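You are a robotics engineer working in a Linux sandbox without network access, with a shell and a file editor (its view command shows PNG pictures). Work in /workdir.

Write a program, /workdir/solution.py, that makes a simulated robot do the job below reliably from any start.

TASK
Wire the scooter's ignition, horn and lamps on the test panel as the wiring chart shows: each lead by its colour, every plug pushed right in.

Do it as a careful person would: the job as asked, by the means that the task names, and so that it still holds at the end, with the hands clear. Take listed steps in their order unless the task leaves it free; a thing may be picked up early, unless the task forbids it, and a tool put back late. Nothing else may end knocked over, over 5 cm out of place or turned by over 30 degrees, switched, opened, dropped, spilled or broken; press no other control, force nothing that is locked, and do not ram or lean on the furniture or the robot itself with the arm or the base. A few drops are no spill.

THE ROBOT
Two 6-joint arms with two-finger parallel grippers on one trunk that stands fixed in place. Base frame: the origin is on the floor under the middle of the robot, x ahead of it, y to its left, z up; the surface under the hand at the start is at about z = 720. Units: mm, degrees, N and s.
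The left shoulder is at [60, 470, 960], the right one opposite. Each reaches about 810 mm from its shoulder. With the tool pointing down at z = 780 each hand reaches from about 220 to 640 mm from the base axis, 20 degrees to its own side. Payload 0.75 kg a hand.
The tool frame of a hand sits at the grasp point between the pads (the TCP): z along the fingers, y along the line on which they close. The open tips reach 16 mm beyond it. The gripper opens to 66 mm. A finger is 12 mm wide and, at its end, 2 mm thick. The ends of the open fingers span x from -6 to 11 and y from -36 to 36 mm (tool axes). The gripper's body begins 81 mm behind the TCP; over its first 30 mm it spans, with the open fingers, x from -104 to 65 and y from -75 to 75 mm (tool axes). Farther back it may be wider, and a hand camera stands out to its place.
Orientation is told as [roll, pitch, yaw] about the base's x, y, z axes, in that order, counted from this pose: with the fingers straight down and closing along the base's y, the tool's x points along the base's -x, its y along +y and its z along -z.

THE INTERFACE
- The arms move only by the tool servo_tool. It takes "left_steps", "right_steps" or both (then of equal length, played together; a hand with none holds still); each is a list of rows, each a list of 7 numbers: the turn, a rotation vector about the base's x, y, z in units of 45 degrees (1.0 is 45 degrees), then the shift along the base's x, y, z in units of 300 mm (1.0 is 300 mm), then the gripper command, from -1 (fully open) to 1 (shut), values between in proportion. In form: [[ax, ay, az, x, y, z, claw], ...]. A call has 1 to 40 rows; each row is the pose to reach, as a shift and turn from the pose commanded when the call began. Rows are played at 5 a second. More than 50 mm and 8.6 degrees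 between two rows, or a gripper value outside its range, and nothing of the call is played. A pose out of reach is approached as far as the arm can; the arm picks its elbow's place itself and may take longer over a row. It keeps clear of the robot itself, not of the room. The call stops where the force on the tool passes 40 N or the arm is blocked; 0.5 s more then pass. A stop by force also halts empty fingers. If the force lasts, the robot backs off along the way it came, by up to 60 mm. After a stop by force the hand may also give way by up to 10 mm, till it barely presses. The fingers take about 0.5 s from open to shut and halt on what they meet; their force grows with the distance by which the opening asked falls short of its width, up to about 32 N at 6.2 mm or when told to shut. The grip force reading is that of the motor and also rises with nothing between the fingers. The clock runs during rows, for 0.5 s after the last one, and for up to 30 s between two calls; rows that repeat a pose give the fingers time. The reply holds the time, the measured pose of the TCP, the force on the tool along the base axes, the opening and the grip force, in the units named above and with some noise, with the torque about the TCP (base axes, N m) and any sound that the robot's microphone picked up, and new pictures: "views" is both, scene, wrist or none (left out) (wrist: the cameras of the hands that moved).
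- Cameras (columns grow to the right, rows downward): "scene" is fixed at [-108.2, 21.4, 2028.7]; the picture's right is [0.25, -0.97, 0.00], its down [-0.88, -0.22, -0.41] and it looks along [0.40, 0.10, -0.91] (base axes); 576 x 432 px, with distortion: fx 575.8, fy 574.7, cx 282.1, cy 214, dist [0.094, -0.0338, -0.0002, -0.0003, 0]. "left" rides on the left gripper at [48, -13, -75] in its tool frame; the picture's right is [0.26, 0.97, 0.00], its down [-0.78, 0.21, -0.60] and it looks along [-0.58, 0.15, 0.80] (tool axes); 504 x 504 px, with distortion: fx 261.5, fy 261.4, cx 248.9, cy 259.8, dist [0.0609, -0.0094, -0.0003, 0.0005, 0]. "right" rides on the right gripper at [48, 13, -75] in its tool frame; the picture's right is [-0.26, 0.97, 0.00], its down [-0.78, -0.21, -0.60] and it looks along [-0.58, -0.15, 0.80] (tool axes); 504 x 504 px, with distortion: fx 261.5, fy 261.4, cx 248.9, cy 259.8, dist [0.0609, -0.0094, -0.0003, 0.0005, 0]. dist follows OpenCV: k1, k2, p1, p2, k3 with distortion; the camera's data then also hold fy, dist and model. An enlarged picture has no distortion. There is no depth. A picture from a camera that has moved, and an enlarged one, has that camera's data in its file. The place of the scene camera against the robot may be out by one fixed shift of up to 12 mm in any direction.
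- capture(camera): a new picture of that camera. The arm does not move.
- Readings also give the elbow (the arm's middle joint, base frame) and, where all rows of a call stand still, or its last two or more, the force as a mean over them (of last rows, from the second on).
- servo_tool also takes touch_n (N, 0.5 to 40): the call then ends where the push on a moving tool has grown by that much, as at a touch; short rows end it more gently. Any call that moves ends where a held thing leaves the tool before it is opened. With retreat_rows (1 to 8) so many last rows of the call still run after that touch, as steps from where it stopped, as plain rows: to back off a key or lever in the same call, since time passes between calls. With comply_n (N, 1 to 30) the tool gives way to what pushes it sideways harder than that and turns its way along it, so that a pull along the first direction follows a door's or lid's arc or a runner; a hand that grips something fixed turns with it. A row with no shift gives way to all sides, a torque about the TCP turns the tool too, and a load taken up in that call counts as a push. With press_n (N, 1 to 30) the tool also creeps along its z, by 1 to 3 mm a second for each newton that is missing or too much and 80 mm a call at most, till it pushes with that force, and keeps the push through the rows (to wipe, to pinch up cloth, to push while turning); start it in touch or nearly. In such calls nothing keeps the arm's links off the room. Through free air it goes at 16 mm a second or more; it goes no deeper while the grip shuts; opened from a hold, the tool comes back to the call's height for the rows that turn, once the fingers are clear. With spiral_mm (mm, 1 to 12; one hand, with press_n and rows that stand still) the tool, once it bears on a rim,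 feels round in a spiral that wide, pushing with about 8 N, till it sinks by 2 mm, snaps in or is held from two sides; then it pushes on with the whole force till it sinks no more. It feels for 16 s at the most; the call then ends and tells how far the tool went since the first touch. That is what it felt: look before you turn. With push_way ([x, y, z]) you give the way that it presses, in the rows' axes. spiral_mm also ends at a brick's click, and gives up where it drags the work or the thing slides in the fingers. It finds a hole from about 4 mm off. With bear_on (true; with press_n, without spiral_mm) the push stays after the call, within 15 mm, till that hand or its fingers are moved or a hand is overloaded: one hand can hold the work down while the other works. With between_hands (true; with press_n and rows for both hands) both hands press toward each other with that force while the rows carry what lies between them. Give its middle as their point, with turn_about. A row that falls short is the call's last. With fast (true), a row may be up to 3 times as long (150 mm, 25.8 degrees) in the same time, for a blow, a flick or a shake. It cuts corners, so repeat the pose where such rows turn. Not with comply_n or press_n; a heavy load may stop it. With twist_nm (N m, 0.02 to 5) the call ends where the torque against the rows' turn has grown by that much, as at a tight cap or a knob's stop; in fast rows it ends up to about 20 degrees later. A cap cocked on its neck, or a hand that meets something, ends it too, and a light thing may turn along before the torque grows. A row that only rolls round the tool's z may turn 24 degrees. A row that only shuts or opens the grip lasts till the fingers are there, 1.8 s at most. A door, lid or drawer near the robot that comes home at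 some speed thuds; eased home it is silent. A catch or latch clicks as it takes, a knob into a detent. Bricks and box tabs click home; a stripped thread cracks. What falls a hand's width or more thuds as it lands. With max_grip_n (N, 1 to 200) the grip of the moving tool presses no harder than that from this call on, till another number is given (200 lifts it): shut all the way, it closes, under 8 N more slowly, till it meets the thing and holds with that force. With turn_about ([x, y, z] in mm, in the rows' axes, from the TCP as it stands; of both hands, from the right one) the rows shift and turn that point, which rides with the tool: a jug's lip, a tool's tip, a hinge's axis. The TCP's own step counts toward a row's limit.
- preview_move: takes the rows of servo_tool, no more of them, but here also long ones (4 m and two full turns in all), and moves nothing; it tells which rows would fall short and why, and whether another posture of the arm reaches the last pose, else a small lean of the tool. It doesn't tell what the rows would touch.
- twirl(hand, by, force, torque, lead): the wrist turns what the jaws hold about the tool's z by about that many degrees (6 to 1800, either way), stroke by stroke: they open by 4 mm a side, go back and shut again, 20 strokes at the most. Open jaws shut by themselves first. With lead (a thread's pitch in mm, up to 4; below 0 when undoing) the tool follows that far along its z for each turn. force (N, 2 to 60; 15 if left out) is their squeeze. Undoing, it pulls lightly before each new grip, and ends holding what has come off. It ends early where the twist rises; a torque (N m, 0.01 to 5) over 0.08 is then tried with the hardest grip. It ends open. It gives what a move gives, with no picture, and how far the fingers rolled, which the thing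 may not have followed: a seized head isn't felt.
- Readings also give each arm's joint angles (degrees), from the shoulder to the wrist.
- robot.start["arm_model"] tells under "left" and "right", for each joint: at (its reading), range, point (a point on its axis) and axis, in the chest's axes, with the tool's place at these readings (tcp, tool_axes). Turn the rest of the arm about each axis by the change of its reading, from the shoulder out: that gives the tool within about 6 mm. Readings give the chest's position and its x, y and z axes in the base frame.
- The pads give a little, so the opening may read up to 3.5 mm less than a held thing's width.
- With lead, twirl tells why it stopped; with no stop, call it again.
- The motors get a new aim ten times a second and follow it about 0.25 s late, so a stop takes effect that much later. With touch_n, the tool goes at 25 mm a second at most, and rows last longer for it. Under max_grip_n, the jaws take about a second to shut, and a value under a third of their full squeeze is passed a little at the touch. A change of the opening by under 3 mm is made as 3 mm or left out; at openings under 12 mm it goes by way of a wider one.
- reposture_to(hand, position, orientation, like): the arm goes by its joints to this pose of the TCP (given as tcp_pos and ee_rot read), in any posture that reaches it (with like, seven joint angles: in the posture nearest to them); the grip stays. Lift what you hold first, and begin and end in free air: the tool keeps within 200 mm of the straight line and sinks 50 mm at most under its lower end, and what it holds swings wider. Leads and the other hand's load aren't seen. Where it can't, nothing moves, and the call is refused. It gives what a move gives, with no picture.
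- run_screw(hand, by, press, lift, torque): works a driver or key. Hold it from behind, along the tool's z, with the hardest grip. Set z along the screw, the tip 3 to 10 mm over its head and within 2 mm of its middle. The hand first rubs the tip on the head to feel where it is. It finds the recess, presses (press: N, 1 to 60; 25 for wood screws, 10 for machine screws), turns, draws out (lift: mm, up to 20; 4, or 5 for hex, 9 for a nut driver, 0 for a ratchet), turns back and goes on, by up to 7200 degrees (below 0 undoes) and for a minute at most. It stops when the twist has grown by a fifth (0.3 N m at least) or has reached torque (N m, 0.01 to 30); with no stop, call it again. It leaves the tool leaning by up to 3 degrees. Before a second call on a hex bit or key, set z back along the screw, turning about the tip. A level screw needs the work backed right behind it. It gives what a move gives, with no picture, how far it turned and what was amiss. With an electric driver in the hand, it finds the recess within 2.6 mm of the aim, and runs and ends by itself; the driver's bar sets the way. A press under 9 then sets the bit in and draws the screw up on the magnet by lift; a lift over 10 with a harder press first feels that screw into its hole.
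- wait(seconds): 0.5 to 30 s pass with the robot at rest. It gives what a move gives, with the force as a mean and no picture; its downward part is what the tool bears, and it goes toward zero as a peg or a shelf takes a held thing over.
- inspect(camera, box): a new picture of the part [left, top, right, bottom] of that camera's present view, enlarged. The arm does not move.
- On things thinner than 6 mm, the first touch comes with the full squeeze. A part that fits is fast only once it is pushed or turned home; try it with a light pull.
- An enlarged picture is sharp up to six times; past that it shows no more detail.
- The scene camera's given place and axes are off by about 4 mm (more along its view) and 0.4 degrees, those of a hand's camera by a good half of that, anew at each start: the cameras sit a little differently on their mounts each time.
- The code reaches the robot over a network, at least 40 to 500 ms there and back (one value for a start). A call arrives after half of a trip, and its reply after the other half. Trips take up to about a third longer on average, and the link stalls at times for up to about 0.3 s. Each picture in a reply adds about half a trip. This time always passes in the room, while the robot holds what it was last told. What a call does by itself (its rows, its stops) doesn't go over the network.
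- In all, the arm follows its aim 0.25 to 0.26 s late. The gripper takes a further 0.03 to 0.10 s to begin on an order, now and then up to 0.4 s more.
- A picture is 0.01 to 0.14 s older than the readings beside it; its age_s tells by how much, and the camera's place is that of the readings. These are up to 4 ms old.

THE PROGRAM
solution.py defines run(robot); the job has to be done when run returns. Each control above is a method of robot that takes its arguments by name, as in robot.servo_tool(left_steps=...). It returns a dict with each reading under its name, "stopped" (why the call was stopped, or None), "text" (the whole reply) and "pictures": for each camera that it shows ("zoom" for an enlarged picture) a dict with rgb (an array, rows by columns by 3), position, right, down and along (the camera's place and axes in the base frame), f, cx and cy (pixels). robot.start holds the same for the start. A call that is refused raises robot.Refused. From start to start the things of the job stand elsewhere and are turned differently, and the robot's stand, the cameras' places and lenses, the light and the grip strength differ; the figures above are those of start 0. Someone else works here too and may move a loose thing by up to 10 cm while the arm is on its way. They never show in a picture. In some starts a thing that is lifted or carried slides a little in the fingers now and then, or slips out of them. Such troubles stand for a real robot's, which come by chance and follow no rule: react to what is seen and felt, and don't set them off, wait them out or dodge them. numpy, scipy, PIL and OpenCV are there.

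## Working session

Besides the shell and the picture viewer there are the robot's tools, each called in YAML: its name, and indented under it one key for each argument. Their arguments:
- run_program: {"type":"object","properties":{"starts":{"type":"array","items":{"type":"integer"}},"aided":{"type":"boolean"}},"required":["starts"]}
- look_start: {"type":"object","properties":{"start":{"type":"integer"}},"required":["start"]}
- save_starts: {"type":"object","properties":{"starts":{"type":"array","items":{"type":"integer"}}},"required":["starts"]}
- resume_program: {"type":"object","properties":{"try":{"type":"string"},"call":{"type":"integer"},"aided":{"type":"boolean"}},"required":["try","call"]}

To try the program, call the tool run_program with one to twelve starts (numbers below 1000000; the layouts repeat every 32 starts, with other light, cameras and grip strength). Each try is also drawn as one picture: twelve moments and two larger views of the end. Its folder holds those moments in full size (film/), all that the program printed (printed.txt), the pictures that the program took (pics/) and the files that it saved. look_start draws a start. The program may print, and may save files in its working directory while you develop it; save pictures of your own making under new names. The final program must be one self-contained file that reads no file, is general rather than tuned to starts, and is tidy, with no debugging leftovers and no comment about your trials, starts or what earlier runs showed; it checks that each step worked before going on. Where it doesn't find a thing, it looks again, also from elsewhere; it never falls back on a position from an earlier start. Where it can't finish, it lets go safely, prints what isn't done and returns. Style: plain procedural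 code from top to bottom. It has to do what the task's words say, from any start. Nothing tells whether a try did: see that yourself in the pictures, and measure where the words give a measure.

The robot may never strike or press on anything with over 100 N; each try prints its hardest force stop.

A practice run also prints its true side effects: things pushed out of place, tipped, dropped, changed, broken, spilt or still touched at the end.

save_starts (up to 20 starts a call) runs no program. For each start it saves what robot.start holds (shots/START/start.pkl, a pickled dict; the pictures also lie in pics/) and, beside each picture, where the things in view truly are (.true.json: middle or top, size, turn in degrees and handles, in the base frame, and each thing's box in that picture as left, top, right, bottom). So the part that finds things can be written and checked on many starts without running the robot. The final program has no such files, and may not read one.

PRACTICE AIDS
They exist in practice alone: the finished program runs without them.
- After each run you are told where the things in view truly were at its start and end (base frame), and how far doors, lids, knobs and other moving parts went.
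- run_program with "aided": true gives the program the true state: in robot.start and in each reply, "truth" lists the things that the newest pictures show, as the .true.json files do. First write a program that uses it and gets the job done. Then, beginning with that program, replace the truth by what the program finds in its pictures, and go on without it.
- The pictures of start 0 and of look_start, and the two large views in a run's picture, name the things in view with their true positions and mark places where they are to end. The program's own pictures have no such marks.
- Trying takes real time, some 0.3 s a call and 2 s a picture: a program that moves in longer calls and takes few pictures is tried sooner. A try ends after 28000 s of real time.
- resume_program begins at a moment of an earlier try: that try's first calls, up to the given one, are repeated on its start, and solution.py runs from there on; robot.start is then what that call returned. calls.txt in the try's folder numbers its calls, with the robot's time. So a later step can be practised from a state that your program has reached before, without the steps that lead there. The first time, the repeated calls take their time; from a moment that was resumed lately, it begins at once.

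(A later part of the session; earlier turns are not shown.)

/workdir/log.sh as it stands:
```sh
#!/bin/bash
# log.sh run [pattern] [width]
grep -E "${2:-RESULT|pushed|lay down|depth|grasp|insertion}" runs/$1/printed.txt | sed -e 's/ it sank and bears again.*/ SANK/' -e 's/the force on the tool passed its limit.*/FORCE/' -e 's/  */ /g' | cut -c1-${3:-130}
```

```bash
cd /workdir; for s in 38 55 35; do echo == $s; ./log.sh 028_start$s "RESULT.*False|pushed|rest|STOP \[|SHORT|LOST|short|Error|checked|unseen|Not done|tow" 200; done
```

```text
== 38
 90.3 l pushed A 3 [0.6 0.3 -7.1] 4 9 [0.4 0.9 -10.9] 13 13 [0.4 0.7 -14.8] 10 * 17 [0.2 0.6 -15.1] 15 * | -6 155 21 q -41 33 119 72 55 -143 g 12.6
 93.8 l short -0.33 | -12 146 40 q -43 30 119 69 57 -140 g 25.6
 151.5 l pushed B 3 [0.2 0.2 -4.7] 7 4 [0.2 0.4 -8.1] 8 9 [-0.3 0.3 -9.4] 12 13 [-0.0 0.3 -9.6] 14 17 [-0.5 0.5 -10.3] 17 20 [-0.5 0.6 -10.7] 21 22 [-0.6 0.4 -11.1] 22 | -10 57 25 q -52 36 113 76 56 -
 156.2 l short 3.82 | -21 52 45 q -53 33 114 73 57 -137 g 25.6
 171.3 l pushed B 12 [2.1 0.6 30.4] 14 17 [1.8 0.8 29.9] 22 22 [0.5 0.9 25.8] 21 * 25 [0.6 1.0 25.8] 22 * | -4 59 42 q -51 35 111 73 57 -136 g 6.5
 174.7 l short -0.58 | -11 52 61 q -53 32 111 71 59 -134 g 25.4
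 232.0 l pushed C 3 [0.5 0.1 -4.7] 6 4 [0.5 0.3 -8.4] 7 9 [-0.4 0.3 -9.8] 11 13 [-0.2 0.4 -10.0] 14 17 [-0.6 0.2 -10.6] 17 20 [-0.7 0.3 -11.1] 18 22 [-1.2 0.0 -11.9] 21 | -9 117 25 q -43 29 125 87 45 
 235.6 l short 2.93 | -17 112 44 q -45 25 126 82 46 -137 g 25.6
 248.5 l pushed C 12 [2.2 0.5 30.4] 14 17 [1.0 0.9 27.1] 16 * 22 [1.0 1.0 26.4] 20 * | -2 120 43 q -42 26 124 83 45 -136 g 6.1
 252.0 l short -0.76 | -10 114 63 q -44 23 125 79 47 -132 g 26.0
 289.7 l pushed C 3 [1.4 6.1 -2.5] 17 | -71 113 36 q -53 26 128 70 54 -140 g 12.6
 310.7 l pushed C 3 [0.2 0.1 -7.8] 5 9 [0.2 0.4 -10.4] 13 13 [-0.3 0.4 -14.5] 11 * 17 [-0.2 0.4 -14.6] 15 * | -74 105 20 q -56 43 109 55 78 -152 g 12.6
 314.2 l short -0.14 | -82 93 34 q -58 41 108 53 79 -150 g 25.6
 366.3 l pushed A 3 [-0.2 0.1 -7.8] 5 9 [0.1 0.4 -11.1] 15 13 [0.2 0.6 -11.2] 21 17 [-0.4 0.6 -14.9] 15 * 20 [-0.3 0.5 -14.9] 16 * | -74 71 24 q -58 30 124 72 54 -145 g 12.6
 369.8 l short -0.00 | -82 66 40 q -60 28 124 69 56 -142 g 25.6
 419.4 l pushed B 3 [0.4 0.4 -8.1] 8 9 [0.4 0.3 -10.6] 16 13 [0.1 0.2 -11.2] 14 17 [-1.1 -0.0 -15.1] 17 * 20 [-0.6 -0.1 -15.4] 17 * | -11 19 19 q -55 38 112 84 54 -143 g 12.6
 423.0 l short -0.25 | -21 14 37 q -56 35 113 82 55 -141 g 25.6
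 481.0 r pushed C 3 [0.7 0.4 -5.2] 6 4 [0.5 0.1 -8.3] 7 9 [0.2 0.5 -9.9] 14 13 [0.0 0.3 -10.3] 13 17 [-0.4 0.0 -12.4] 15 20 [-1.2 0.2 -14.6] 17 * 22 [-2.3 0.5 -17.7] 21 * | -8 -58 20 q 62 62 54 -49 22
 484.5 r short -0.16 | -16 -63 37 q 63 58 59 -51 22 57 g 25.6
 502.0 r rest 12.81 None ([-150.0 -160.0 -28.5], -150.00) | 49 -216 16 q 42 52 65 13 42 -8 g 12.6
 553.3 l pushed A 3 [0.6 0.4 -6.6] 4 9 [0.2 0.5 -9.9] 15 13 [0.2 0.7 -10.6] 18 17 [0.2 0.8 -14.3] 11 * 20 [0.3 0.8 -14.6] 17 * | -75 28 20 q -63 41 108 62 69 -144 g 12.6
 556.9 l short -0.16 | -85 22 36 q -65 38 108 60 71 -142 g 25.6
 607.1 r pushed B 3 [0.7 0.6 -6.8] 3 9 [0.1 0.8 -9.8] 11 13 [-1.7 1.1 -13.4] 13 * 17 [-2.0 1.0 -13.6] 15 * | -10 -144 22 q 63 51 79 -89 31 106 g 12.6
 610.4 r short -0.10 | -20 -148 40 q 64 48 81 -87 32 105 g 25.6
 628.9 r rest 9.19 50 ([-150.0 -200.0 -28.5], 135.00) | -25 -223 16 q 55 44 80 -26 40 52 g 12.6
 644.6 r rest 7.98 50 ([-150.0 -200.0 -28.5], 120.00) | -142 -210 7 q 47 48 82 45 63 61 g 12.6
 687.0 r pushed C 3 [-0.8 -1.2 -15.0] 1 9 [-2.5 -0.5 -19.4] 10 13 [-3.5 -0.3 -19.5] 12 17 [-3.7 -0.3 -19.4] 14 20 [-3.8 -0.4 -19.2] 18 22 [-4.2 -0.6 -19.1] 19 | -74 -15 18 q 70 65 49 -48 29 58 g 12.2
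 691.5 r short None | -78 -22 38 q 70 60 54 -50 28 61 g 26.2
 760.9 l pushed C 3 [0.0 -0.1 -5.9] 6 4 [0.1 0.0 -8.8] 10 9 [0.0 0.6 -10.2] 13 13 [-0.1 0.6 -10.4] 14 17 [-0.4 0.6 -12.3] 17 20 [-0.4 0.7 -14.4] 15 * 22 [-0.3 0.8 -15.0] 21 * | -76 -11 23 q -64 39 103
 764.6 l short -0.23 | -87 -17 40 q -66 37 103 56 67 -133 g 25.6
 812.5 r pushed A 3 [-0.3 1.0 -7.7] 5 9 [-0.4 0.7 -12.9] 11 * 13 [0.1 0.5 -14.0] 13 * | -77 -121 21 q 69 50 90 -122 35 138 g 12.6
 816.0 r short -0.33 | -85 -127 34 q 70 47 93 -121 35 137 g 25.6
 833.7 r rest 7.01 50 ([-90.0 -245.0 -28.5], -30.00) | -100 -225 13 q 55 51 63 0 75 19 g 12.6
 886.6 r pushed B 3 [-0.9 0.7 -4.3] 6 4 [-0.8 0.7 -6.2] 4 5 [-0.4 0.7 -8.0] 9 9 [-0.4 0.6 -8.5] 11 13 [-0.8 0.5 -8.4] 11 17 [-1.3 0.4 -8.8] 17 20 [-2.5 0.6 -10.9] 19 22 [-2.6 1.0 -12.1] 20 | -76 -51 2
 891.4 r short 4.16 | -85 -60 44 q 71 54 64 -53 33 68 g 25.6
 910.3 r pushed B 12 [1.0 -0.2 30.6] 13 17 [0.3 -0.6 29.8] 17 22 [0.4 -0.7 29.5] 25 25 [0.0 -0.8 29.0] 27 27 [0.1 -0.8 27.9] 28 * 28 [-0.0 -0.8 27.3] 29 * | -71 -48 44 q 70 56 61 -61 31 74 g 6.3
 914.1 r short -0.74 | -76 -54 64 q 70 53 65 -62 31 75 g 26.2
 919.3 r checked HORN HORN 0.37 | -79 -164 178 q 58 28 78 -1 46 -2 g 65.9
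 919.3 r checked HEADLAMP HEAD 0.45 | -79 -164 179 q 58 28 78 -1 46 -2 g 65.9
 919.3 r checked TAIL LAMP TAIL 0.33 | -79 -164 179 q 58 28 78 -1 46 -2 g 65.9
 919.3 r checked SWITCH TAIL 0.16 | -79 -164 179 q 58 28 78 -1 46 -2 g 65.9
 924.0 r checked COIL IGN 0.50 | -74 -73 168 q 62 48 43 -2 61 -2 g 65.9
 924.0 r checked COIL STOP 0.46 | -74 -73 168 q 62 48 43 -2 61 -2 g 65.9
 924.0 r checked SWITCH HORN 0.53 | -74 -73 168 q 62 48 43 -2 61 -2 g 65.9
 924.0 r checked SWITCH HEAD 0.03 | -74 -73 168 q 62 48 43 -2 61 -2 g 65.9
 933.1 l checked MAGNETO IGN None | -68 126 186 q -26 -6 118 -3 53 0 g 65.5
 933.1 l checked MAGNETO LIGHT 0.57 | -68 126 186 q -26 -6 118 -3 53 0 g 65.5
 933.1 l checked SWITCH IN None | -68 126 186 q -26 -6 118 -3 53 0 g 65.5
 933.1 l checked SWITCH STOP None | -67 126 186 q -26 -6 118 -3 53 0 g 65.5
 938.7 l checked MAGNETO IGN 0.18 | -66 91 188 q -39 4 107 14 67 -79 g 65.5
 938.7 l checked SWITCH IN None | -66 91 188 q -39 4 107 14 67 -79 g 65.5
 938.7 l checked SWITCH STOP None | -66 91 188 q -39 4 107 14 67 -79 g 65.5
 945.6 l checked SWITCH IN None | -37 145 194 q -13 4 106 -19 69 78 g 65.5
 945.6 l checked SWITCH STOP 0.24 | -37 145 194 q -13 4 106 -19 69 78 g 65.5
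 945.6 l unseen (SWITCH IN) () | -37 145 194 q -13 4 106 -19 69 78 g 65.5
== 55
 112.9 l pushed B 3 [0.0 0.3 -6.8] 4 9 [0.1 0.4 -9.8] 13 13 [-0.2 0.5 -10.8] 17 17 [-1.0 0.6 -15.1] 13 * 20 [-0.9 0.7 -15.2] 17 * | -7 152 21 q -52 34 118 62 65 -146 g 12.8
 117.4 l short -0.36 | -12 143 39 q -53 32 118 60 67 -144 g 25.8
 175.0 l pushed C 3 [-0.1 0.2 -5.2] 5 4 [-0.1 0.1 -8.2] 9 9 [-0.4 0.3 -9.1] 14 13 [-0.6 0.5 -9.5] 16 17 [-0.4 1.0 -10.7] 22 20 [-0.5 1.0 -11.0] 21 22 [-0.9 0.6 -11.5] 21 | -9 56 24 q -61 35 114 70 60 
 178.9 l short 3.28 | -19 49 43 q -63 32 114 67 62 -138 g 25.8
 194.9 l pushed C 12 [1.1 0.7 29.2] 16 17 [1.6 0.9 29.1] 20 22 [-0.2 1.0 25.3] 19 * 25 [0.2 1.1 25.2] 24 * | -3 59 42 q -60 33 113 68 61 -139 g 6.6
 198.6 l short -0.62 | -12 54 59 q -62 30 113 65 63 -136 g 25.7
 250.1 l pushed A 3 [-0.0 0.1 -7.7] 4 9 [-0.0 0.2 -10.3] 12 13 [-0.2 0.3 -10.4] 13 17 [-0.8 0.1 -13.0] 12 20 [-1.1 -0.1 -15.0] 16 * 22 [-1.0 -0.2 -15.1] 16 * | -7 117 22 q -54 28 128 81 50 -146 g 12.8
 254.7 l short -0.32 | -13 110 42 q -55 25 128 76 51 -141 g 25.8
 308.5 l pushed B 3 [-0.1 0.5 -5.4] 6 4 [-0.2 0.5 -8.2] 10 9 [-0.4 0.7 -8.7] 16 13 [-0.5 0.9 -8.8] 19 17 [-0.6 1.2 -8.8] 24 20 [-0.8 1.4 -8.9] 25 22 [-0.7 2.0 -10.9] 23 | -71 105 24 q -62 38 110 44 77
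 312.7 l short 4.35 | -76 95 40 q -64 36 108 43 80 -148 g 25.5
 326.2 l pushed B 12 [1.4 0.5 29.4] 14 17 [-0.7 -0.3 25.6] 12 * 22 [-0.7 -0.4 25.6] 18 * | -70 109 42 q -61 35 109 43 80 -148 g 7.1
 329.8 l short -0.31 | -74 98 61 q -63 34 107 42 83 -147 g 26.2
 385.8 l pushed C 3 [-0.1 -0.3 -7.9] 7 9 [-0.5 0.1 -10.8] 14 13 [-0.5 0.3 -12.4] 14 17 [-0.4 0.4 -14.0] 12 * 20 [-0.4 0.4 -14.4] 16 * | -71 65 22 q -64 41 101 41 80 -149 g 12.6
 389.3 l short -0.13 | -75 55 40 q -65 39 99 40 83 -147 g 26.5
 432.2 l pushed A 3 [-0.3 0.0 -7.5] 4 9 [-0.3 0.0 -13.0] 9 13 [-0.5 0.2 -14.0] 8 * 17 [-0.5 0.3 -14.5] 13 * | -10 18 21 q -66 40 111 78 64 -147 g 12.8
 435.9 l short 0.21 | -19 12 37 q -68 38 111 76 65 -145 g 25.7
 487.8 r pushed B 3 [-0.3 0.1 -7.2] 5 9 [0.2 0.1 -11.0] 12 13 [-1.0 0.5 -13.5] 12 * 17 [-0.7 0.4 -14.6] 17 * | -7 -55 21 q 69 56 67 -62 32 92 g 12.8
 491.4 r short -0.20 | -16 -57 40 q 70 52 70 -62 32 92 g 25.7
 510.8 r rest 13.91 None ([-150.0 -160.0 -28.5], -165.00) | 55 -213 17 q 39 51 67 29 58 -16 g 12.8
 577.4 l pushed C 3 [-0.0 -0.0 -6.5] 5 4 [-0.1 0.1 -9.3] 10 9 [-0.2 0.3 -9.7] 15 13 [-0.2 0.5 -9.9] 18 17 [-0.7 1.0 -13.9] 14 * 20 [-0.7 0.7 -14.4] 18 * | -71 27 21 q -67 45 92 40 85 -148 g 12.8
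 581.0 l short -0.06 | -78 18 36 q -68 45 90 39 89 -147 g 25.7
 635.9 r pushed A 3 [-0.7 0.0 -7.6] 5 9 [-0.4 -0.1 -9.8] 17 13 [-0.4 -0.1 -9.9] 16 17 [-0.1 -0.1 -10.3] 22 20 [0.1 -0.2 -10.9] 25 22 [-0.8 0.1 -14.8] 22 * | -7 -143 21 q 68 45 94 -94 34 129 g 12.8
 639.5 r short -0.32 | -17 -143 37 q 69 42 96 -92 34 127 g 25.8
 658.5 r rest 9.06 50 ([45.0 -245.0 -28.5], -0.00) | -22 -224 15 q 57 36 94 -17 36 57 g 12.8
 680.8 r rest 6.54 50 ([45.0 -245.0 -28.5], 0.00) | 37 -243 7 q 59 42 94 -59 38 -68 g 12.8
 693.8 r rest 6.59 50 ([45.0 -245.0 -28.5], -0.00) | 34 -244 8 q 59 41 95 -60 37 -68 g 12.9
 716.8 r rest 8.08 50 ([-150.0 -200.0 -28.5], 135.00) | -66 -12 53 q 60 53 64 53 30 -65 g 12.8
 783.7 r pushed B 3 [-0.6 0.5 -7.4] 4 9 [-0.3 0.4 -9.4] 12 13 [-1.9 0.4 -12.8] 14 17 [-1.6 0.4 -14.6] 14 * 20 [-1.5 0.5 -14.9] 18 * | -66 -17 22 q 59 56 67 68 28 -83 g 12.8
 787.4 r short -0.33 | -66 -26 41 q 58 52 70 68 29 -83 g 25.7
 842.0 r pushed C 3 [-1.0 0.3 -7.5] 8 9 [-0.8 0.5 -9.4] 12 13 [-0.9 0.7 -10.3] 15 17 [-1.7 0.5 -12.7] 15 20 [-2.1 0.1 -14.7] 18 * 22 [-2.2 0.0 -14.8] 21 * | -66 -125 21 q 51 43 97 99 33 -124 g 12.6
 845.6 r short -0.00 | -62 -134 41 q 50 40 99 96 34 -121 g 26.4
 902.4 r pushed A 3 [-0.6 0.3 -4.8] 8 4 [0.9 0.7 -5.4] 8 5 [0.2 0.3 -7.1] 9 9 [-0.3 0.3 -8.4] 14 13 [-0.1 -0.1 -9.5] 16 17 [-1.1 -0.7 -10.8] 18 20 [-1.7 -0.5 -12.2] 18 22 [-0.9 -0.4 -13.8] 18 | -66 -5
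 906.3 r short 1.92 | -61 -67 40 q 56 46 88 105 25 -119 g 25.7
 916.8 r pushed A 12 [-1.3 -0.0 28.5] 11 * 17 [-1.7 0.0 28.4] 14 * | -68 -54 44 q 57 47 87 107 25 -121 g 6.1
 920.5 r short 1.22 | -69 -63 64 q 57 43 89 106 26 -120 g 26.2
 942.2 r pushed A 12 [-0.9 -0.3 27.5] 11 17 [-1.2 0.2 27.2] 12 22 [-0.7 0.2 26.0] 18 25 [-0.5 0.0 25.7] 24 27 [-0.4 -0.1 25.7] 25 28 [-0.1 0.1 25.6] 23 28 [-0.0 -0.1 25.6] 24 | -67 -53 41 q 57 48 86 1
 946.1 r short -0.16 | -65 -61 61 q 57 44 88 106 26 -120 g 25.7
 951.6 r checked HORN HORN -0.14 | -53 -132 189 q 61 34 61 2 69 4 g 65.6
 951.6 r checked HEADLAMP HEAD 2.41 | -52 -132 189 q 61 34 61 2 69 4 g 65.6
 951.6 r checked TAIL LAMP TAIL None | -52 -132 189 q 61 34 61 2 69 4 g 65.6
 951.6 r checked SWITCH TAIL 0.61 | -52 -132 189 q 61 34 61 2 69 4 g 65.6
 956.9 r checked COIL IGN 0.37 | -68 -75 173 q 65 34 67 2 47 5 g 65.6
 956.9 r checked COIL STOP 0.51 | -68 -75 173 q 65 34 67 2 47 5 g 65.6
 956.9 r checked SWITCH HORN 0.43 | -68 -75 173 q 65 34 67 2 47 5 g 65.6
 956.9 r checked SWITCH HEAD 0.32 | -68 -75 173 q 65 34 67 2 47 5 g 65.6
 966.9 l checked MAGNETO IGN 0.25 | -66 131 184 q -34 -12 126 1 53 -2 g 65.6
 966.9 l checked MAGNETO LIGHT 0.79 | -66 131 183 q -34 -12 126 1 53 -2 g 65.6
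 966.9 l checked SWITCH IN None | -66 131 183 q -34 -12 126 1 53 -2 g 65.6
 966.9 l checked SWITCH STOP None | -66 131 183 q -34 -12 126 1 53 -2 g 65.6
 973.2 l checked TAIL LAMP TAIL None | -73 -103 186 q -64 24 78 16 75 -74 g 65.6
 976.6 l checked SWITCH IN None | -69 95 194 q -48 -4 116 17 66 -82 g 65.6
 976.6 l checked SWITCH STOP None | -69 95 194 q -48 -4 116 17 66 -82 g 65.6
 983.5 l checked TAIL LAMP TAIL 0.07 | -19 -67 182 q -45 25 77 -14 77 71 g 65.6
 986.9 l checked SWITCH IN None | -30 148 199 q -20 -4 114 -15 67 80 g 65.6
 986.9 l checked SWITCH STOP 0.49 | -30 148 199 q -20 -4 114 -15 67 80 g 65.6
 986.9 l unseen (SWITCH IN) (HEADLAMP HEAD) | -30 148 199 q -20 -4 114 -15 67 80 g 65.6
 997.5 l short -0.14 | -17 -141 40 q -71 46 83 64 58 -117 g 25.7
== 35
 123.7 l pushed A 3 [-0.0 -0.1 -5.6] 6 4 [-0.1 0.2 -8.3] 7 9 [0.1 0.5 -9.2] 15 13 [0.2 0.7 -9.2] 18 17 [0.2 1.1 -9.4] 22 20 [0.3 1.4 -10.1] 23 22 [0.1 1.2 -10.4] 26 | -7 156 25 q -59 34 117 77 57 -137
 128.4 l short 4.43 | -15 149 44 q -61 31 117 75 59 -134 g 25.7
 140.4 l pushed A 12 [-0.0 -0.0 26.5] 7 * 17 [0.1 0.1 26.3] 13 * | -4 159 43 q -59 31 116 75 59 -135 g 6.3
 144.8 l short -0.36 | -12 154 62 q -60 28 117 72 61 -132 g 26.4
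 212.1 l pushed B 3 [-0.0 -0.1 -5.1] 7 4 [-0.1 -0.2 -7.9] 9 9 [-0.1 0.3 -9.1] 16 13 [-0.2 0.5 -9.6] 19 17 [-0.4 0.6 -10.5] 20 20 [-0.8 0.6 -12.8] 22 22 [-0.8 0.9 -14.4] 22 * | -8 57 22 q -66 44 96 68 
 216.3 l short -0.41 | -16 51 39 q -67 41 96 66 66 -125 g 25.7
 278.5 l pushed C 3 [-0.2 -0.2 -6.9] 7 9 [0.2 0.0 -9.6] 16 13 [-0.1 0.3 -10.3] 17 17 [-0.1 0.6 -10.5] 19 20 [-0.4 0.5 -13.6] 18 * 22 [-0.6 0.6 -14.4] 18 * | -8 119 23 q -61 34 116 83 52 -136 g 12.8
 282.7 l short -0.40 | -17 114 41 q -63 31 117 80 53 -133 g 25.7
 328.7 l pushed A 3 [0.2 -0.5 -7.9] 5 9 [-0.2 -0.3 -10.1] 14 13 [-0.3 -0.3 -14.2] 12 * 17 [-0.2 -0.1 -14.3] 16 * | -72 106 22 q -68 44 94 48 82 -141 g 12.6
 332.9 l short -0.47 | -76 97 39 q -69 43 92 47 84 -140 g 25.7
 389.5 l pushed B 3 [0.2 -0.6 -7.1] 6 9 [0.2 -0.6 -9.9] 14 13 [-0.2 -0.0 -12.0] 15 17 [-0.7 0.4 -14.4] 14 * 20 [-0.7 0.5 -14.4] 18 * | -73 66 22 q -70 50 83 47 87 -138 g 12.8
 394.1 l short -0.59 | -80 59 37 q -71 48 82 46 90 -137 g 25.7
 452.6 l pushed C 3 [0.2 -0.4 -7.7] 5 9 [0.1 -0.2 -10.6] 11 13 [0.0 -0.5 -13.2] 12 * 17 [-0.1 -0.2 -14.4] 16 * | -10 18 20 q -70 47 94 79 65 -130 g 12.8
 456.7 l short -0.56 | -20 12 36 q -71 45 94 77 66 -129 g 25.7
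 519.5 r pushed A 3 [0.2 -0.3 -4.3] 6 4 [0.0 -0.2 -7.0] 6 9 [0.4 -0.5 -8.7] 12 13 [0.2 -0.4 -9.3] 16 17 [-0.3 -0.4 -10.0] 20 20 [-1.0 -0.4 -11.9] 18 22 [-0.9 -0.3 -14.3] 20 * | -8 -54 20 q 67 47 89 -9
 523.7 r short -0.51 | -18 -55 40 q 68 44 91 -91 37 120 g 25.7
 546.8 r rest 10.64 61 ([-150.0 -160.0 -28.5], 165.00) | 54 -213 15 q 32 43 82 31 55 -30 g 12.8
 562.7 r rest inf None None | -143 -161 9 q 51 41 90 29 67 52 g 12.8
 625.8 r pushed A 3 [-0.2 -0.6 -5.4] 6 4 [0.8 -0.5 -7.7] 7 9 [0.7 -0.7 -8.8] 12 13 [-0.1 -0.4 -10.3] 15 17 [-1.9 -0.8 -13.4] 13 * 20 [-1.7 -0.9 -14.2] 17 * | -68 24 21 q 60 49 83 98 18 -109 g 12.8
 629.9 r short -0.23 | -69 16 42 q 59 45 86 97 18 -108 g 25.7
 686.1 r pushed B 3 [-0.2 -0.9 -6.2] 4 4 [0.1 -0.8 -9.5] 8 9 [-0.0 -0.8 -11.9] 8 13 [-0.5 -0.9 -13.7] 11 * 17 [-0.7 -1.0 -13.7] 16 * | -8 -143 22 q 65 40 106 -102 43 140 g 12.8
 690.3 r short -0.05 | -18 -144 39 q 66 37 108 -100 43 138 g 25.7
 714.2 r rest 6.11 50 ([-150.0 -240.0 -28.5], 165.00) | -11 -222 13 q 37 51 69 19 85 12 g 12.8
 729.2 r rest 5.81 50 ([-150.0 -240.0 -28.5], 165.00) | -139 -241 9 q 40 38 102 35 71 36 g 12.8
 778.4 r pushed C 3 [-2.8 0.6 -12.5] 1 9 [-3.8 1.8 -18.2] 5 13 [-4.2 1.7 -18.3] 10 17 [-4.6 1.0 -18.3] 12 20 [-4.6 0.9 -18.2] 17 22 [-5.3 -0.9 -18.8] 20 | -68 -18 19 q 53 47 85 75 33 -103 g 12.6
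 784.2 r short None | -66 -24 40 q 53 43 87 72 34 -101 g 25.7
 850.0 r pushed C 3 [-0.4 -0.4 -6.2] 4 4 [0.7 -0.4 -8.5] 9 9 [0.6 -0.4 -8.7] 16 13 [0.2 -0.7 -10.6] 16 17 [-1.6 -1.0 -14.8] 14 * 20 [-1.8 -1.0 -14.8] 18 * | -68 -19 20 q 56 45 95 120 25 -134 g 12.4
 854.2 r short -0.29 | -71 -26 39 q 56 41 98 118 25 -133 g 26.4
 917.6 r pushed A 3 [1.1 0.8 -1.2] 14 4 [-0.5 -0.5 -7.2] 4 9 [-1.0 -0.8 -12.7] 8 13 [-1.1 -0.9 -14.7] 11 17 [-1.2 -0.8 -16.8] 10 20 [-1.1 -1.0 -17.2] 16 * 22 [-1.0 -1.1 -17.2] 18 * | -65 -126 16 q 41 
 921.9 r short 1.06 | -63 -135 31 q 39 39 111 104 52 -146 g 26.4
 946.0 r pushed A 12 [1.1 0.1 28.1] 12 17 [1.0 0.2 27.7] 17 22 [1.2 0.4 27.7] 24 25 [1.0 0.4 27.8] 28 27 [0.9 0.5 27.8] 30 28 [0.6 0.5 27.8] 31 28 [0.6 0.3 27.8] 32 | -66 -123 43 q 41 38 111 107 52 -1
 950.4 r short -0.57 | -64 -133 60 q 40 35 114 106 51 -146 g 26.0
1005.4 r pushed B 3 [-0.4 -0.5 -6.7] 6 9 [-0.4 -0.2 -9.3] 16 13 [-0.4 -0.1 -9.9] 19 17 [-1.4 -0.2 -12.9] 17 * 20 [-1.6 -0.6 -14.3] 22 * | -67 -56 22 q 51 42 98 97 32 -124 g 12.6
1009.6 r short -0.23 | -67 -65 37 q 50 39 100 93 32 -121 g 25.7
1015.8 r checked HORN HORN None | -55 -130 188 q 56 22 81 -1 64 2 g 65.6
1015.8 r checked HEADLAMP HEAD 2.68 | -55 -130 189 q 56 22 81 -1 65 2 g 65.6
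1015.8 r checked TAIL LAMP TAIL None | -55 -130 190 q 56 22 81 -1 65 2 g 65.6
1015.8 r checked SWITCH TAIL 0.55 | -55 -130 190 q 56 22 81 -1 65 2 g 65.6
1023.2 r checked COIL IGN 0.77 | -54 -34 184 q 61 41 49 0 78 2 g 65.6
1023.2 r checked COIL STOP 0.53 | -54 -34 184 q 61 41 49 0 78 2 g 65.6
1023.2 r checked HORN HORN None | -54 -34 184 q 61 41 49 0 78 2 g 65.6
1023.2 r checked SWITCH HORN None | -54 -34 184 q 61 41 49 0 78 2 g 65.6
1023.2 r checked SWITCH HEAD None | -54 -34 184 q 61 41 49 0 78 2 g 65.6
1035.4 l checked MAGNETO IGN None | -61 137 184 q -44 -1 114 5 54 2 g 65.6
1035.4 l checked MAGNETO LIGHT 0.50 | -61 137 184 q -44 -1 114 5 54 2 g 65.6
1035.4 l checked SWITCH IN None | -61 137 184 q -44 -1 114 5 54 2 g 65.6
1035.4 l checked SWITCH STOP None | -61 137 184 q -44 -1 114 5 54 2 g 65.6
1042.0 l checked HORN HORN 0.66 | -73 -101 181 q -68 42 49 20 87 -67 g 65.6
1042.0 l checked TAIL LAMP TAIL None | -73 -101 181 q -68 42 49 20 87 -67 g 65.6
1046.8 l checked SWITCH HORN None | -70 -4 194 q -63 21 81 20 74 -71 g 65.6
1046.8 l checked SWITCH HEAD None | -70 -4 194 q -63 21 81 20 74 -71 g 65.6
1051.1 l checked MAGNETO IGN 0.45 | -70 98 192 q -56 7 102 20 68 -75 g 65.6
1051.1 l checked SWITCH IN None | -70 98 192 q -56 7 102 20 68 -75 g 65.6
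1051.1 l checked SWITCH STOP None | -70 98 192 q -56 7 102 20 68 -75 g 65.6
1059.3 l checked TAIL LAMP TAIL 0.03 | -18 -66 181 q -51 43 46 -10 89 70 g 65.6
1063.1 l checked SWITCH HORN None | -21 33 194 q -44 22 81 -10 74 76 g 65.6
1063.1 l checked SWITCH HEAD -1.90 | -21 34 194 q -44 22 81 -10 74 76 g 65.6
1067.8 l checked SWITCH IN None | -28 145 192 q -33 7 102 -11 68 79 g 65.6
1067.8 l checked SWITCH STOP 0.10 | -28 145 192 q -33 7 102 -11 68 79 g 65.6
1067.8 l unseen (SWITCH IN, SWITCH HORN) (HEADLAMP HEAD) | -28 145 192 q -33 7 102 -11 68 79 g 65.6
1083.1 r short -0.15 | -19 -144 40 q 67 38 100 -76 47 124 g 25.7
```

```bash
cd /workdir; for s in 45; do echo == $s; ./log.sh 028_start$s "RESULT|grasp|pushed|rest|STOP \[|SHORT|LOST|short|Error|unseen|Not done|tow|refused|options" 260 | tail -n +24; done
```

```text
== 45
 329.2 l grasp 0.90 (32, 50, 0, 0) [-69.0 253.0 -27.6] -90.14 | -62 251 145 q -18 21 89 4 72 -3 g 65.8
 375.0 l pushed C 3 [-0.1 -0.6 -7.3] 4 9 [-0.4 -0.4 -12.8] 8 13 [-0.9 -0.6 -14.6] 11 * 17 [-0.8 -0.7 -14.7] 15 * | -76 70 22 q -55 45 90 68 59 -123 g 12.8
 378.9 l short -0.37 | -84 65 40 q -56 42 90 67 60 -121 g 25.8
RESULT white SWITCH STOP True
 385.1 l options ((1.48, left)) | -106 247 157 q -20 13 99 3 70 -3 g 65.8
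 385.1 l grasp 1.48 (32, 50, 0, 0) [-118.5 211.3 -19.7] 139.35 | -106 247 157 q -20 13 99 3 70 -3 g 65.8
 432.9 l pushed A 3 [-0.2 -1.0 -5.8] 5 4 [0.0 -1.0 -8.9] 6 9 [-0.2 -0.6 -10.9] 10 13 [-1.7 -0.5 -15.0] 9 * 17 [-0.8 -0.4 -15.1] 13 * | -15 18 24 q -54 55 75 83 58 -118 g 12.0
 436.9 l short -0.59 | -25 12 42 q -56 53 76 82 59 -117 g 26.0
RESULT white COIL STOP True
 448.1 l options ((11.04, right), (15.68, right)) | -236 344 271 q -9 -20 115 4 87 -10 g 66.0
 448.1 r grasp 15.68 (21, 50, -24, 2.90) [108.8 -252.6 -28.7] 89.95 | 35 -292 126 q 27 34 76 3 42 0 g 66.0
 500.0 r pushed B 3 [0.2 -1.3 -4.8] 5 4 [-0.3 -1.1 -7.3] 6 9 [-0.6 -1.0 -9.1] 12 13 [-0.9 -1.1 -10.2] 13 17 [-1.4 -1.3 -10.7] 16 20 [-3.5 -0.9 -15.3] 19 22 [-5.6 5.0 -18.9] 3 | -18 -55 17 q 53 61 57 -51 27 69 g 0.0
 501.2 r LOST | -18 -55 18 q 53 61 57 -51 27 69 g 0.0
 502.9 r LOST | -17 -57 31 q 52 59 57 -48 29 65 g 0.0
 506.6 l options ((17.92, right), (2.71, left)) | -238 344 271 q -9 -20 115 4 87 -10 g 66.0
 519.3 l grasp 2.71 (32, 50, 24, 0) [1.7 -49.7 16.1] -163.13 | -238 344 271 q -9 -20 115 4 87 -10 g 66.0
 538.3 l SHORT [-6.8 -48.9 58.8] | -9 -49 26 q -51 53 68 56 37 -79 g 12.8
 539.8 l SHORT [-6.8 -48.9 58.8] | -10 -48 27 q -51 52 69 56 36 -78 g 12.8
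 540.9 l SHORT [-6.8 -48.9 58.8] | -10 -48 27 q -51 52 69 56 36 -78 g 12.8
 540.9 l rest 8.92 50 ([-150.0 40.0 -28.5], 30.00) | -10 -48 27 q -51 52 69 56 36 -78 g 12.8
 543.4 l SHORT [-159.0 35.1 -0.6] | -26 -37 26 q -52 51 70 51 41 -63 g 0.0
 557.8 l options ((2.61, left), (17.86, right)) | -96 -64 174 q -59 49 40 35 87 -79 g 66.0
 557.8 l grasp 2.61 (32, 50, 7, 0) [1.7 -49.7 17.1] 173.52 | -96 -64 174 q -59 49 40 35 87 -79 g 66.0
 579.7 l SHORT [-6.2 -48.9 60.5] | -13 -47 33 q -51 52 68 53 38 -75 g 12.8
 581.0 l SHORT [-6.2 -48.9 60.5] | -13 -48 34 q -51 51 68 53 38 -75 g 12.8
 582.6 l SHORT [-6.2 -48.9 60.5] | -13 -48 34 q -51 51 69 53 38 -76 g 12.8
 582.6 l rest 9.25 50 ([-150.0 40.0 -28.5], 30.00) | -13 -48 34 q -51 51 69 53 38 -76 g 12.8
 584.3 l SHORT [-160.5 34.1 -1.3] | -18 -52 36 q -51 51 68 51 39 -72 g 0.0
 600.4 l options ((2.62, left), (17.58, right)) | -125 -91 154 q -67 50 47 50 83 -91 g 66.0
 600.4 l grasp 2.62 (32, 50, 7, 0) [2.3 -50.1 16.6] 177.89 | -125 -91 154 q -67 50 47 50 83 -91 g 66.0
 622.0 l SHORT [-5.3 -49.1 60.5] | -9 -50 29 q -51 53 66 51 39 -73 g 12.5
 623.6 l SHORT [-5.3 -49.1 60.5] | -9 -49 29 q -50 53 66 49 39 -71 g 12.5
 625.0 l SHORT [-5.3 -49.1 60.5] | -9 -49 29 q -50 53 66 49 38 -71 g 12.5
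 625.0 l rest inf None None | -9 -49 29 q -50 53 66 49 38 -71 g 12.5
 652.7 l options ((2.87, left)) | 22 71 151 q -18 51 46 -41 84 86 g 65.5
 652.7 l grasp 2.87 (32, 50, -132, 0) [0.4 -50.3 17.9] 40.73 | 22 71 151 q -18 51 46 -41 84 86 g 65.5
 677.0 l SHORT [-9.2 -48.4 57.5] | -12 -48 26 q -51 52 69 58 37 -77 g 12.5
 678.6 l SHORT [-9.2 -48.4 57.5] | -14 -47 27 q -51 51 71 59 36 -77 g 12.2
 680.4 l LOST | -7 -46 74 q -51 47 71 57 37 -76 g 0.0
 692.9 l options ((2.53, left), (17.61, right)) | -121 -84 126 q -66 51 51 50 80 -95 g 65.5
 692.9 l grasp 2.53 (32, 50, -12, 0) [2.0 -50.2 18.0] 155.03 | -121 -84 126 q -66 51 51 50 80 -95 g 65.5
 710.1 l SHORT [-5.5 -48.4 60.7] | -9 -48 30 q -50 52 69 50 35 -70 g 12.8
 711.6 l SHORT [-5.5 -48.4 60.7] | -9 -47 30 q -49 51 70 49 33 -66 g 12.8
 713.2 l SHORT [-5.5 -48.4 60.7] | -10 -47 31 q -49 51 69 46 35 -63 g 12.8
 713.2 l rest inf None None | -10 -47 31 q -49 51 69 46 35 -63 g 12.8
RESULT green HORN HORN False
 742.6 l options ((1.85, left)) | 20 71 154 q -18 51 47 -41 84 86 g 65.8
 742.6 l grasp 1.85 (32, 50, 108, 0) [1.2 -49.6 17.9] -77.67 | 20 71 154 q -18 51 47 -41 84 86 g 65.8
A move was refused: row 13 steps farther than a row can; nothing moved
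Not done: no green plug is home in HORN HORN.
Not done: no green plug is home in SWITCH HORN.
Not done: no blue plug is home in HEADLAMP HEAD.
Not done: no blue plug is home in SWITCH HEAD.
Not done: no purple plug is home in TAIL LAMP TAIL.
Not done: no purple plug is home in SWITCH TAIL.
```

View /workdir/runs/028_start45/film.png

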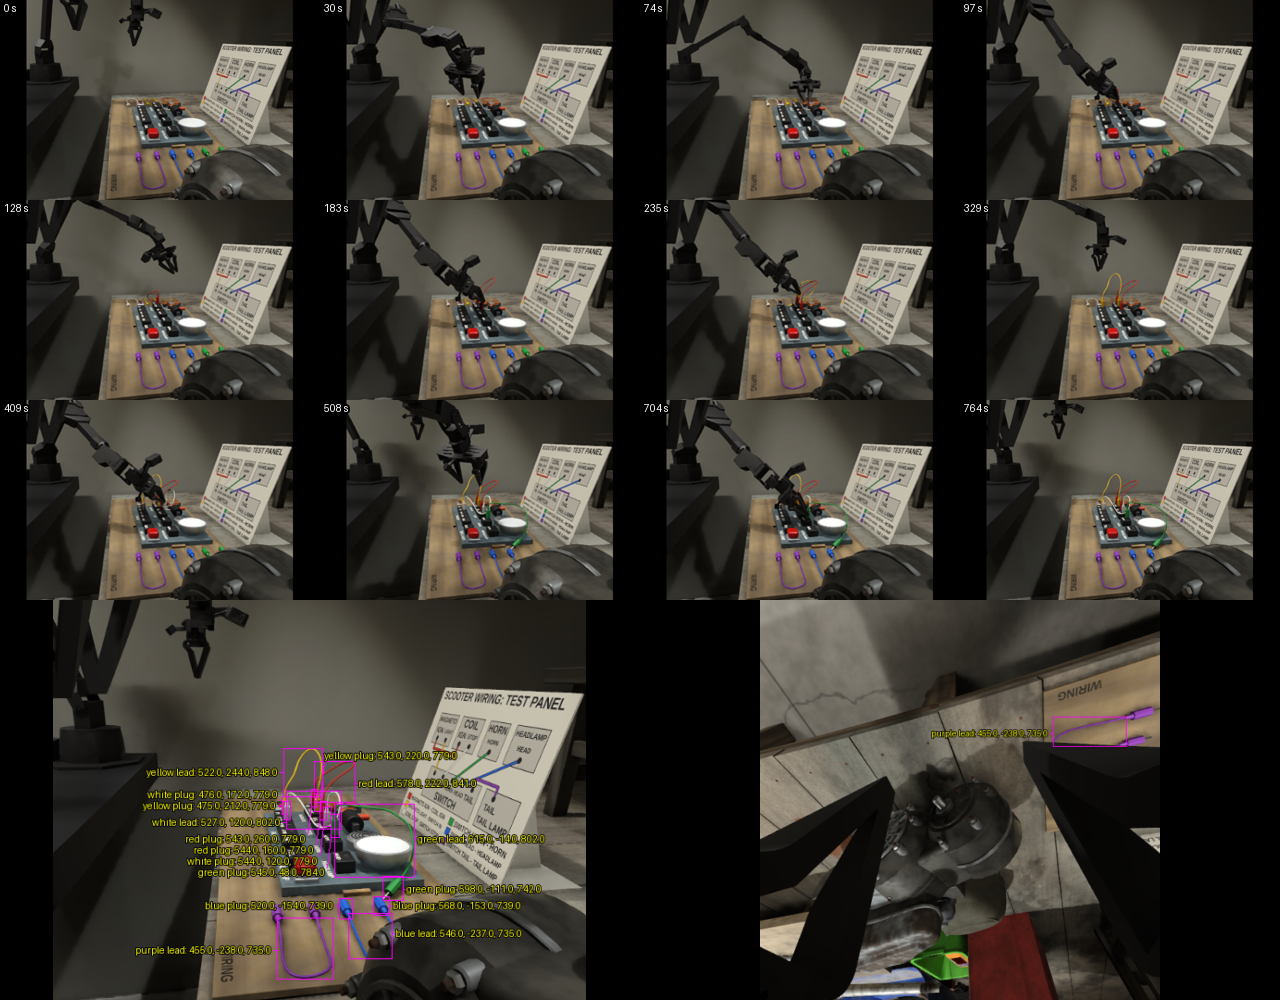

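```bash
cd /workdir; for s in 49; do echo == $s; ./log.sh 028_start$s "RESULT|grasp|pushed|rest|STOP \[|SHORT|LOST|short|Error|unseen|Not done|tow|refused" 230 | sed -e 's/ | .* g / g/' | head -120; done
```

```text
== 49
 67.3 l grasp 1.35 (32, 50, 0, 0) [62.6 253.4 -28.2] -89.93 g66.1
 115.1 l pushed C 3 [0.2 -0.2 -5.3] 5 4 [0.3 0.0 -9.0] 8 9 [0.1 0.1 -10.4] 15 13 [0.3 0.3 -10.8] 15 17 [-0.2 0.7 -14.8] 13 * 20 [-0.2 0.7 -14.9] 18 * g12.8
 118.7 l short -0.59 g25.7
RESULT red MAGNETO IGN True
 125.1 l grasp 6.00 (24, 61, -12, 1.40) [99.9 229.4 -27.0] -16.81 g65.7
 173.4 l pushed A 3 [0.3 0.1 -4.7] 5 4 [0.6 -0.3 -7.8] 8 9 [0.0 0.1 -8.5] 10 13 [-0.2 0.3 -9.5] 15 17 [-0.1 0.3 -9.8] 18 20 [-0.2 0.5 -10.1] 22 22 [-0.5 0.4 -11.8] 23 g12.8
 178.9 l short 3.42 g25.7
 197.3 l pushed A 12 [1.6 0.6 29.6] 13 17 [1.0 0.2 29.6] 19 22 [-0.0 0.7 27.9] 24 25 [0.1 0.6 26.3] 26 * 27 [-0.0 1.0 26.1] 29 * g6.7
 201.0 l short 0.52 g25.6
RESULT red COIL IGN True
 207.9 l grasp 1.26 (32, 50, 0, 0) [20.4 253.0 -27.6] -89.68 g65.5
 258.0 l pushed B 3 [0.3 -0.3 -5.6] 5 4 [-0.1 -0.1 -9.1] 8 9 [-0.2 0.0 -10.2] 13 13 [-0.3 0.2 -10.8] 17 17 [-1.0 0.6 -12.4] 19 20 [-1.4 0.5 -14.3] 19 * 22 [-1.9 0.6 -15.1] 21 * g12.8
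 261.7 l short -0.53 g25.7
RESULT yellow MAGNETO LIGHT True
 267.6 l grasp 1.58 (32, 50, 24, 0) [-19.2 216.3 -21.9] 161.46 g65.7
 312.3 l pushed B 3 [0.4 -0.4 -5.5] 6 4 [0.2 -0.3 -8.9] 7 9 [0.1 -0.2 -10.3] 13 13 [-0.4 -0.4 -14.6] 10 * 17 [-0.4 -0.3 -14.5] 15 * g12.4
 316.1 l short -0.74 g26.5
RESULT yellow SWITCH IN True
 341.3 l grasp 0.87 (32, 50, 0, 0) [-117.0 252.4 -27.6] -90.25 g66.1
 399.3 l pushed C 3 [0.1 -1.2 -5.3] 8 4 [-0.2 -1.0 -8.5] 11 9 [-0.2 -1.0 -9.6] 14 13 [-0.0 -0.6 -10.2] 17 17 [-0.1 -0.2 -10.6] 19 20 [-0.1 -0.2 -10.9] 21 22 [-0.6 0.0 -14.8] 21 * g12.8
 403.1 l short -0.30 g25.7
RESULT white SWITCH STOP True
 423.5 l grasp 3.95 (32, 56, 36, 0) [-48.4 206.0 -18.6] 130.73 g65.7
 463.1 l pushed A 3 [0.3 -0.2 -6.6] 4 9 [0.2 0.1 -9.6] 12 13 [-0.7 -0.8 -13.6] 12 * 17 [-1.0 -0.7 -14.7] 16 * g12.4
 471.4 l short 0.06 g26.3
RESULT white COIL STOP True
 480.3 r grasp 7.19 (24, 50, -7, 1.40) [109.6 -253.5 -29.2] 89.88 g66.1
 526.9 r pushed B 3 [0.6 -0.5 -4.4] 6 4 [0.3 -0.9 -7.8] 8 9 [0.4 -0.5 -9.1] 13 13 [-0.5 -0.1 -10.2] 15 17 [-0.9 0.1 -10.8] 19 20 [-1.2 0.2 -11.9] 22 22 [-2.0 0.2 -13.8] 22 g12.8
 532.1 r short 3.87 g25.7
 554.2 r pushed B 12 [0.9 -1.0 29.9] 13 17 [0.4 -1.0 29.7] 19 22 [-0.1 -1.1 29.7] 24 25 [-0.1 -0.9 29.6] 28 27 [-0.0 -0.9 29.2] 29 28 [-0.1 -0.9 29.1] 30 28 [-0.0 -0.9 29.2] 30 g6.1
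 558.4 r short 3.43 g26.1
 573.7 r pushed B 12 [1.5 -0.8 29.9] 13 17 [1.1 -1.1 29.4] 19 22 [-0.1 -1.4 26.2] 21 * 25 [-0.0 -1.4 25.8] 24 * g6.1
 577.5 r short -0.22 g26.1
RESULT green HORN HORN True
 582.5 r grasp 14.58 (21, 90, -24, 2.90) [52.6 -207.8 -23.7] -143.41 g66.1
 598.7 r rest 6.95 50 ([-150.0 -160.0 -28.5], -45.00) g12.4
 647.2 r pushed C 3 [-0.0 -0.8 -6.1] 6 4 [-0.2 -0.8 -8.3] 10 9 [-0.2 -1.0 -9.6] 12 13 [-0.2 -1.0 -10.1] 13 17 [-0.5 -0.9 -12.0] 14 20 [-0.8 -0.4 -14.5] 18 * 22 [-0.9 -0.3 -14.6] 20 * g12.8
 650.9 r short 0.17 g25.7
RESULT green SWITCH HORN True
 655.9 r grasp 2.79 (32, 56, 0, 0) [20.7 -252.0 -28.6] 89.95 g65.7
 704.4 r pushed C 3 [0.0 -0.5 -4.7] 6 4 [0.3 -0.7 -7.9] 6 9 [0.3 -0.4 -9.5] 12 13 [0.0 -0.3 -10.0] 13 17 [0.1 -0.2 -12.7] 12 20 [-0.3 -0.1 -14.5] 14 * 22 [-0.4 0.3 -14.8] 18 * g12.6
 708.3 r short 0.11 g25.6
RESULT blue HEADLAMP HEAD True
 714.3 r grasp 7.11 (32, 61, -12, 0) [-19.7 -219.6 -26.7] -166.04 g65.5
 758.8 r pushed A 3 [0.0 -1.1 -4.8] 8 4 [0.4 -1.1 -7.6] 9 9 [0.5 -0.7 -8.7] 13 13 [-0.4 -0.1 -9.9] 16 17 [-0.3 0.0 -10.4] 19 20 [-0.3 0.0 -11.9] 19 22 [-1.0 0.1 -13.2] 22 g12.8
 765.0 r short 2.19 g25.6
 787.3 r pushed A 12 [1.0 -0.8 29.7] 13 17 [0.7 -0.6 29.6] 18 22 [0.4 -0.2 29.3] 24 25 [0.3 -0.1 29.3] 27 27 [0.3 0.1 28.9] 30 28 [0.2 0.2 28.8] 31 28 [0.2 0.4 28.5] 32 g5.9
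 791.0 r short 1.91 g25.9
 813.1 r pushed A 12 [1.1 -0.3 27.8] 10 17 [0.4 -0.4 27.6] 16 22 [0.2 -0.3 27.4] 21 25 [0.2 -0.1 27.2] 28 27 [0.4 0.1 26.9] 30 28 [0.4 0.3 26.6] 31 28 [0.4 0.2 26.5] 31 g6.7
 817.3 r short 1.59 g25.7
 839.3 r pushed A 12 [0.5 -0.2 28.1] 12 17 [0.2 -0.1 27.8] 16 22 [-0.2 0.0 27.5] 21 25 [-0.2 0.1 27.4] 26 27 [-0.2 0.3 27.5] 28 28 [-0.3 0.3 27.3] 29 28 [-0.2 0.0 26.6] 30 * g6.7
 843.9 r short 1.21 g25.6
 866.1 r pushed A 12 [1.0 -0.9 27.2] 11 17 [0.7 -0.7 27.1] 17 22 [0.9 -0.3 27.0] 21 25 [0.7 -0.1 26.9] 26 27 [0.8 -0.1 26.7] 29 28 [0.5 -0.1 26.7] 29 28 [0.3 -0.1 26.6] 29 g6.7
 869.9 r short 1.16 g25.6
 876.1 r grasp 1.65 (32, 50, 84, 0) [-67.9 -4.7 14.1] -6.03 g65.5
 909.1 r LOST g2.2
 913.3 r SHORT [-102.5 -39.7 156.5] g65.5
 914.8 r grasp 1.89 (32, 50, 144, 0) [-67.6 -4.8 15.5] -11.02 g65.5
 937.4 r LOST g1.6
 941.6 r grasp 1.69 (32, 50, -24, 0) [-67.0 -4.3 16.2] -111.62 g65.5
 966.1 r grasp 1.67 (32, 50, -12, 0) [-67.0 -4.6 15.9] -105.95 g65.5
 999.6 r LOST g2.2
1003.5 r grasp 1.57 (32, 50, 24, 0) [-67.2 -4.3 15.4] -63.59 g66.1
1046.9 r pushed B 3 [3.2 -0.3 0.2] 9 4 [2.7 -0.4 0.1] 11 5 [2.4 -0.3 -0.1] 12 g12.6
1067.3 r pushed B 3 [3.8 -1.0 2.0] 11 4 [3.6 -1.3 1.9] 12 5 [3.7 -1.6 2.3] 14 g12.6
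1091.6 r pushed B 3 [2.3 -0.4 3.8] 13 4 [1.8 -0.4 3.7] 15 5 [1.4 -0.1 3.4] 17 g12.8
1117.4 r pushed B 3 [2.8 -1.6 2.9] 13 4 [2.8 -1.7 2.7] 15 5 [3.3 -1.8 2.7] 18 g12.8
1120.5 r rest 4.11 50 ([-150.0 -40.0 -28.5], 90.00) g12.8
1128.9 r SHORT [-150.1 -49.2 3.8] g12.8
1130.2 r SHORT [-150.1 -49.2 3.8] g12.8
1131.5 r SHORT [-150.1 -49.2 3.8] g12.8
RESULT blue SWITCH HEAD False
1137.2 r SHORT [-61.8 -249.2 144.0] g65.9
1139.1 r SHORT [-61.8 -249.2 144.0] g65.9
1140.8 r SHORT [-61.8 -249.2 144.0] g65.9
1140.8 r grasp 5.04 (32, 61, 7, 0) [-82.4 -268.3 -26.2] 89.82 g65.9
1144.0 r SHORT [-76.3 -278.8 23.7] g31.9
1145.3 r SHORT [-76.3 -278.8 23.7] g31.9
1146.7 r SHORT [-76.3 -278.8 23.7] g31.9
1156.8 r LOST g0.0
1158.8 r SHORT [-122.7 -262.1 155.6] g66.1
1160.6 r SHORT [-122.7 -262.1 155.6] g66.1
1162.1 r SHORT [-122.7 -262.1 155.6] g66.1
1162.1 r grasp 1.95 (32, 56, 0, 0) [-131.4 -268.0 -27.8] 89.62 g66.1
1165.7 r SHORT [-131.5 -279.9 21.9] g32.0
1167.0 r SHORT [-131.5 -279.9 21.9] g32.0
1168.2 r SHORT [-131.5 -279.9 21.9] g32.0
1177.9 r LOST g0.0
1180.0 r SHORT [-75.0 -262.1 150.5] g65.9
1181.7 r SHORT [-75.0 -262.1 150.5] g65.9
1183.2 r SHORT [-75.0 -262.1 150.5] g65.9
1183.2 r grasp 4.80 (32, 61, 0, 0) [-84.0 -266.8 -29.2] 89.83 g65.9
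1187.3 r SHORT [-84.0 -277.4 21.1] g31.9
1188.6 r SHORT [-84.0 -277.4 21.1] g31.9
1190.0 r SHORT [-84.0 -277.4 21.1] g31.9
1199.8 r LOST g0.0
1201.8 r SHORT [-124.3 -260.8 152.6] g65.9
1203.5 r grasp 2.09 (32, 56, 0, 0) [-131.3 -267.6 -28.2] 89.55 g65.9
1206.5 r SHORT [-131.4 -279.6 21.5] g31.9
1207.8 r SHORT [-131.4 -279.6 21.5] g31.9
1209.0 r SHORT [-131.4 -279.6 21.5] g31.9
1218.5 r LOST g0.0
1220.5 r SHORT [-75.1 -261.6 150.1] g65.9
1222.0 r SHORT [-75.1 -261.6 150.1] g65.9
1223.5 r SHORT [-75.1 -261.6 150.1] g65.9
1223.5 r grasp 4.73 (32, 61, 0, 0) [-83.7 -266.7 -29.4] 89.76 g65.9
1226.5 r SHORT [-83.7 -277.2 20.8] g31.9
1227.8 r SHORT [-83.7 -277.2 20.8] g31.9
1229.1 r SHORT [-83.7 -277.2 20.8] g31.9
1239.2 r LOST g0.0
1241.3 r SHORT [-124.0 -260.7 152.4] g65.9
1243.0 r grasp 1.96 (32, 56, 0, 0) [-131.2 -267.9 -28.1] 89.58 g65.9
1246.3 r SHORT [-131.3 -279.8 21.6] g31.9
1247.6 r SHORT [-131.3 -279.8 21.6] g31.9
1248.9 r SHORT [-131.3 -279.8 21.6] g31.9
1258.8 r LOST g0.0
RESULT purple TAIL LAMP TAIL False
1260.9 r SHORT [-75.0 -261.9 150.2] g65.5
1262.6 r SHORT [-75.0 -261.9 150.2] g65.5
1264.1 r grasp 4.50 (32, 61, 0, 0) [-84.0 -266.7 -29.3] 89.79 g65.5
```

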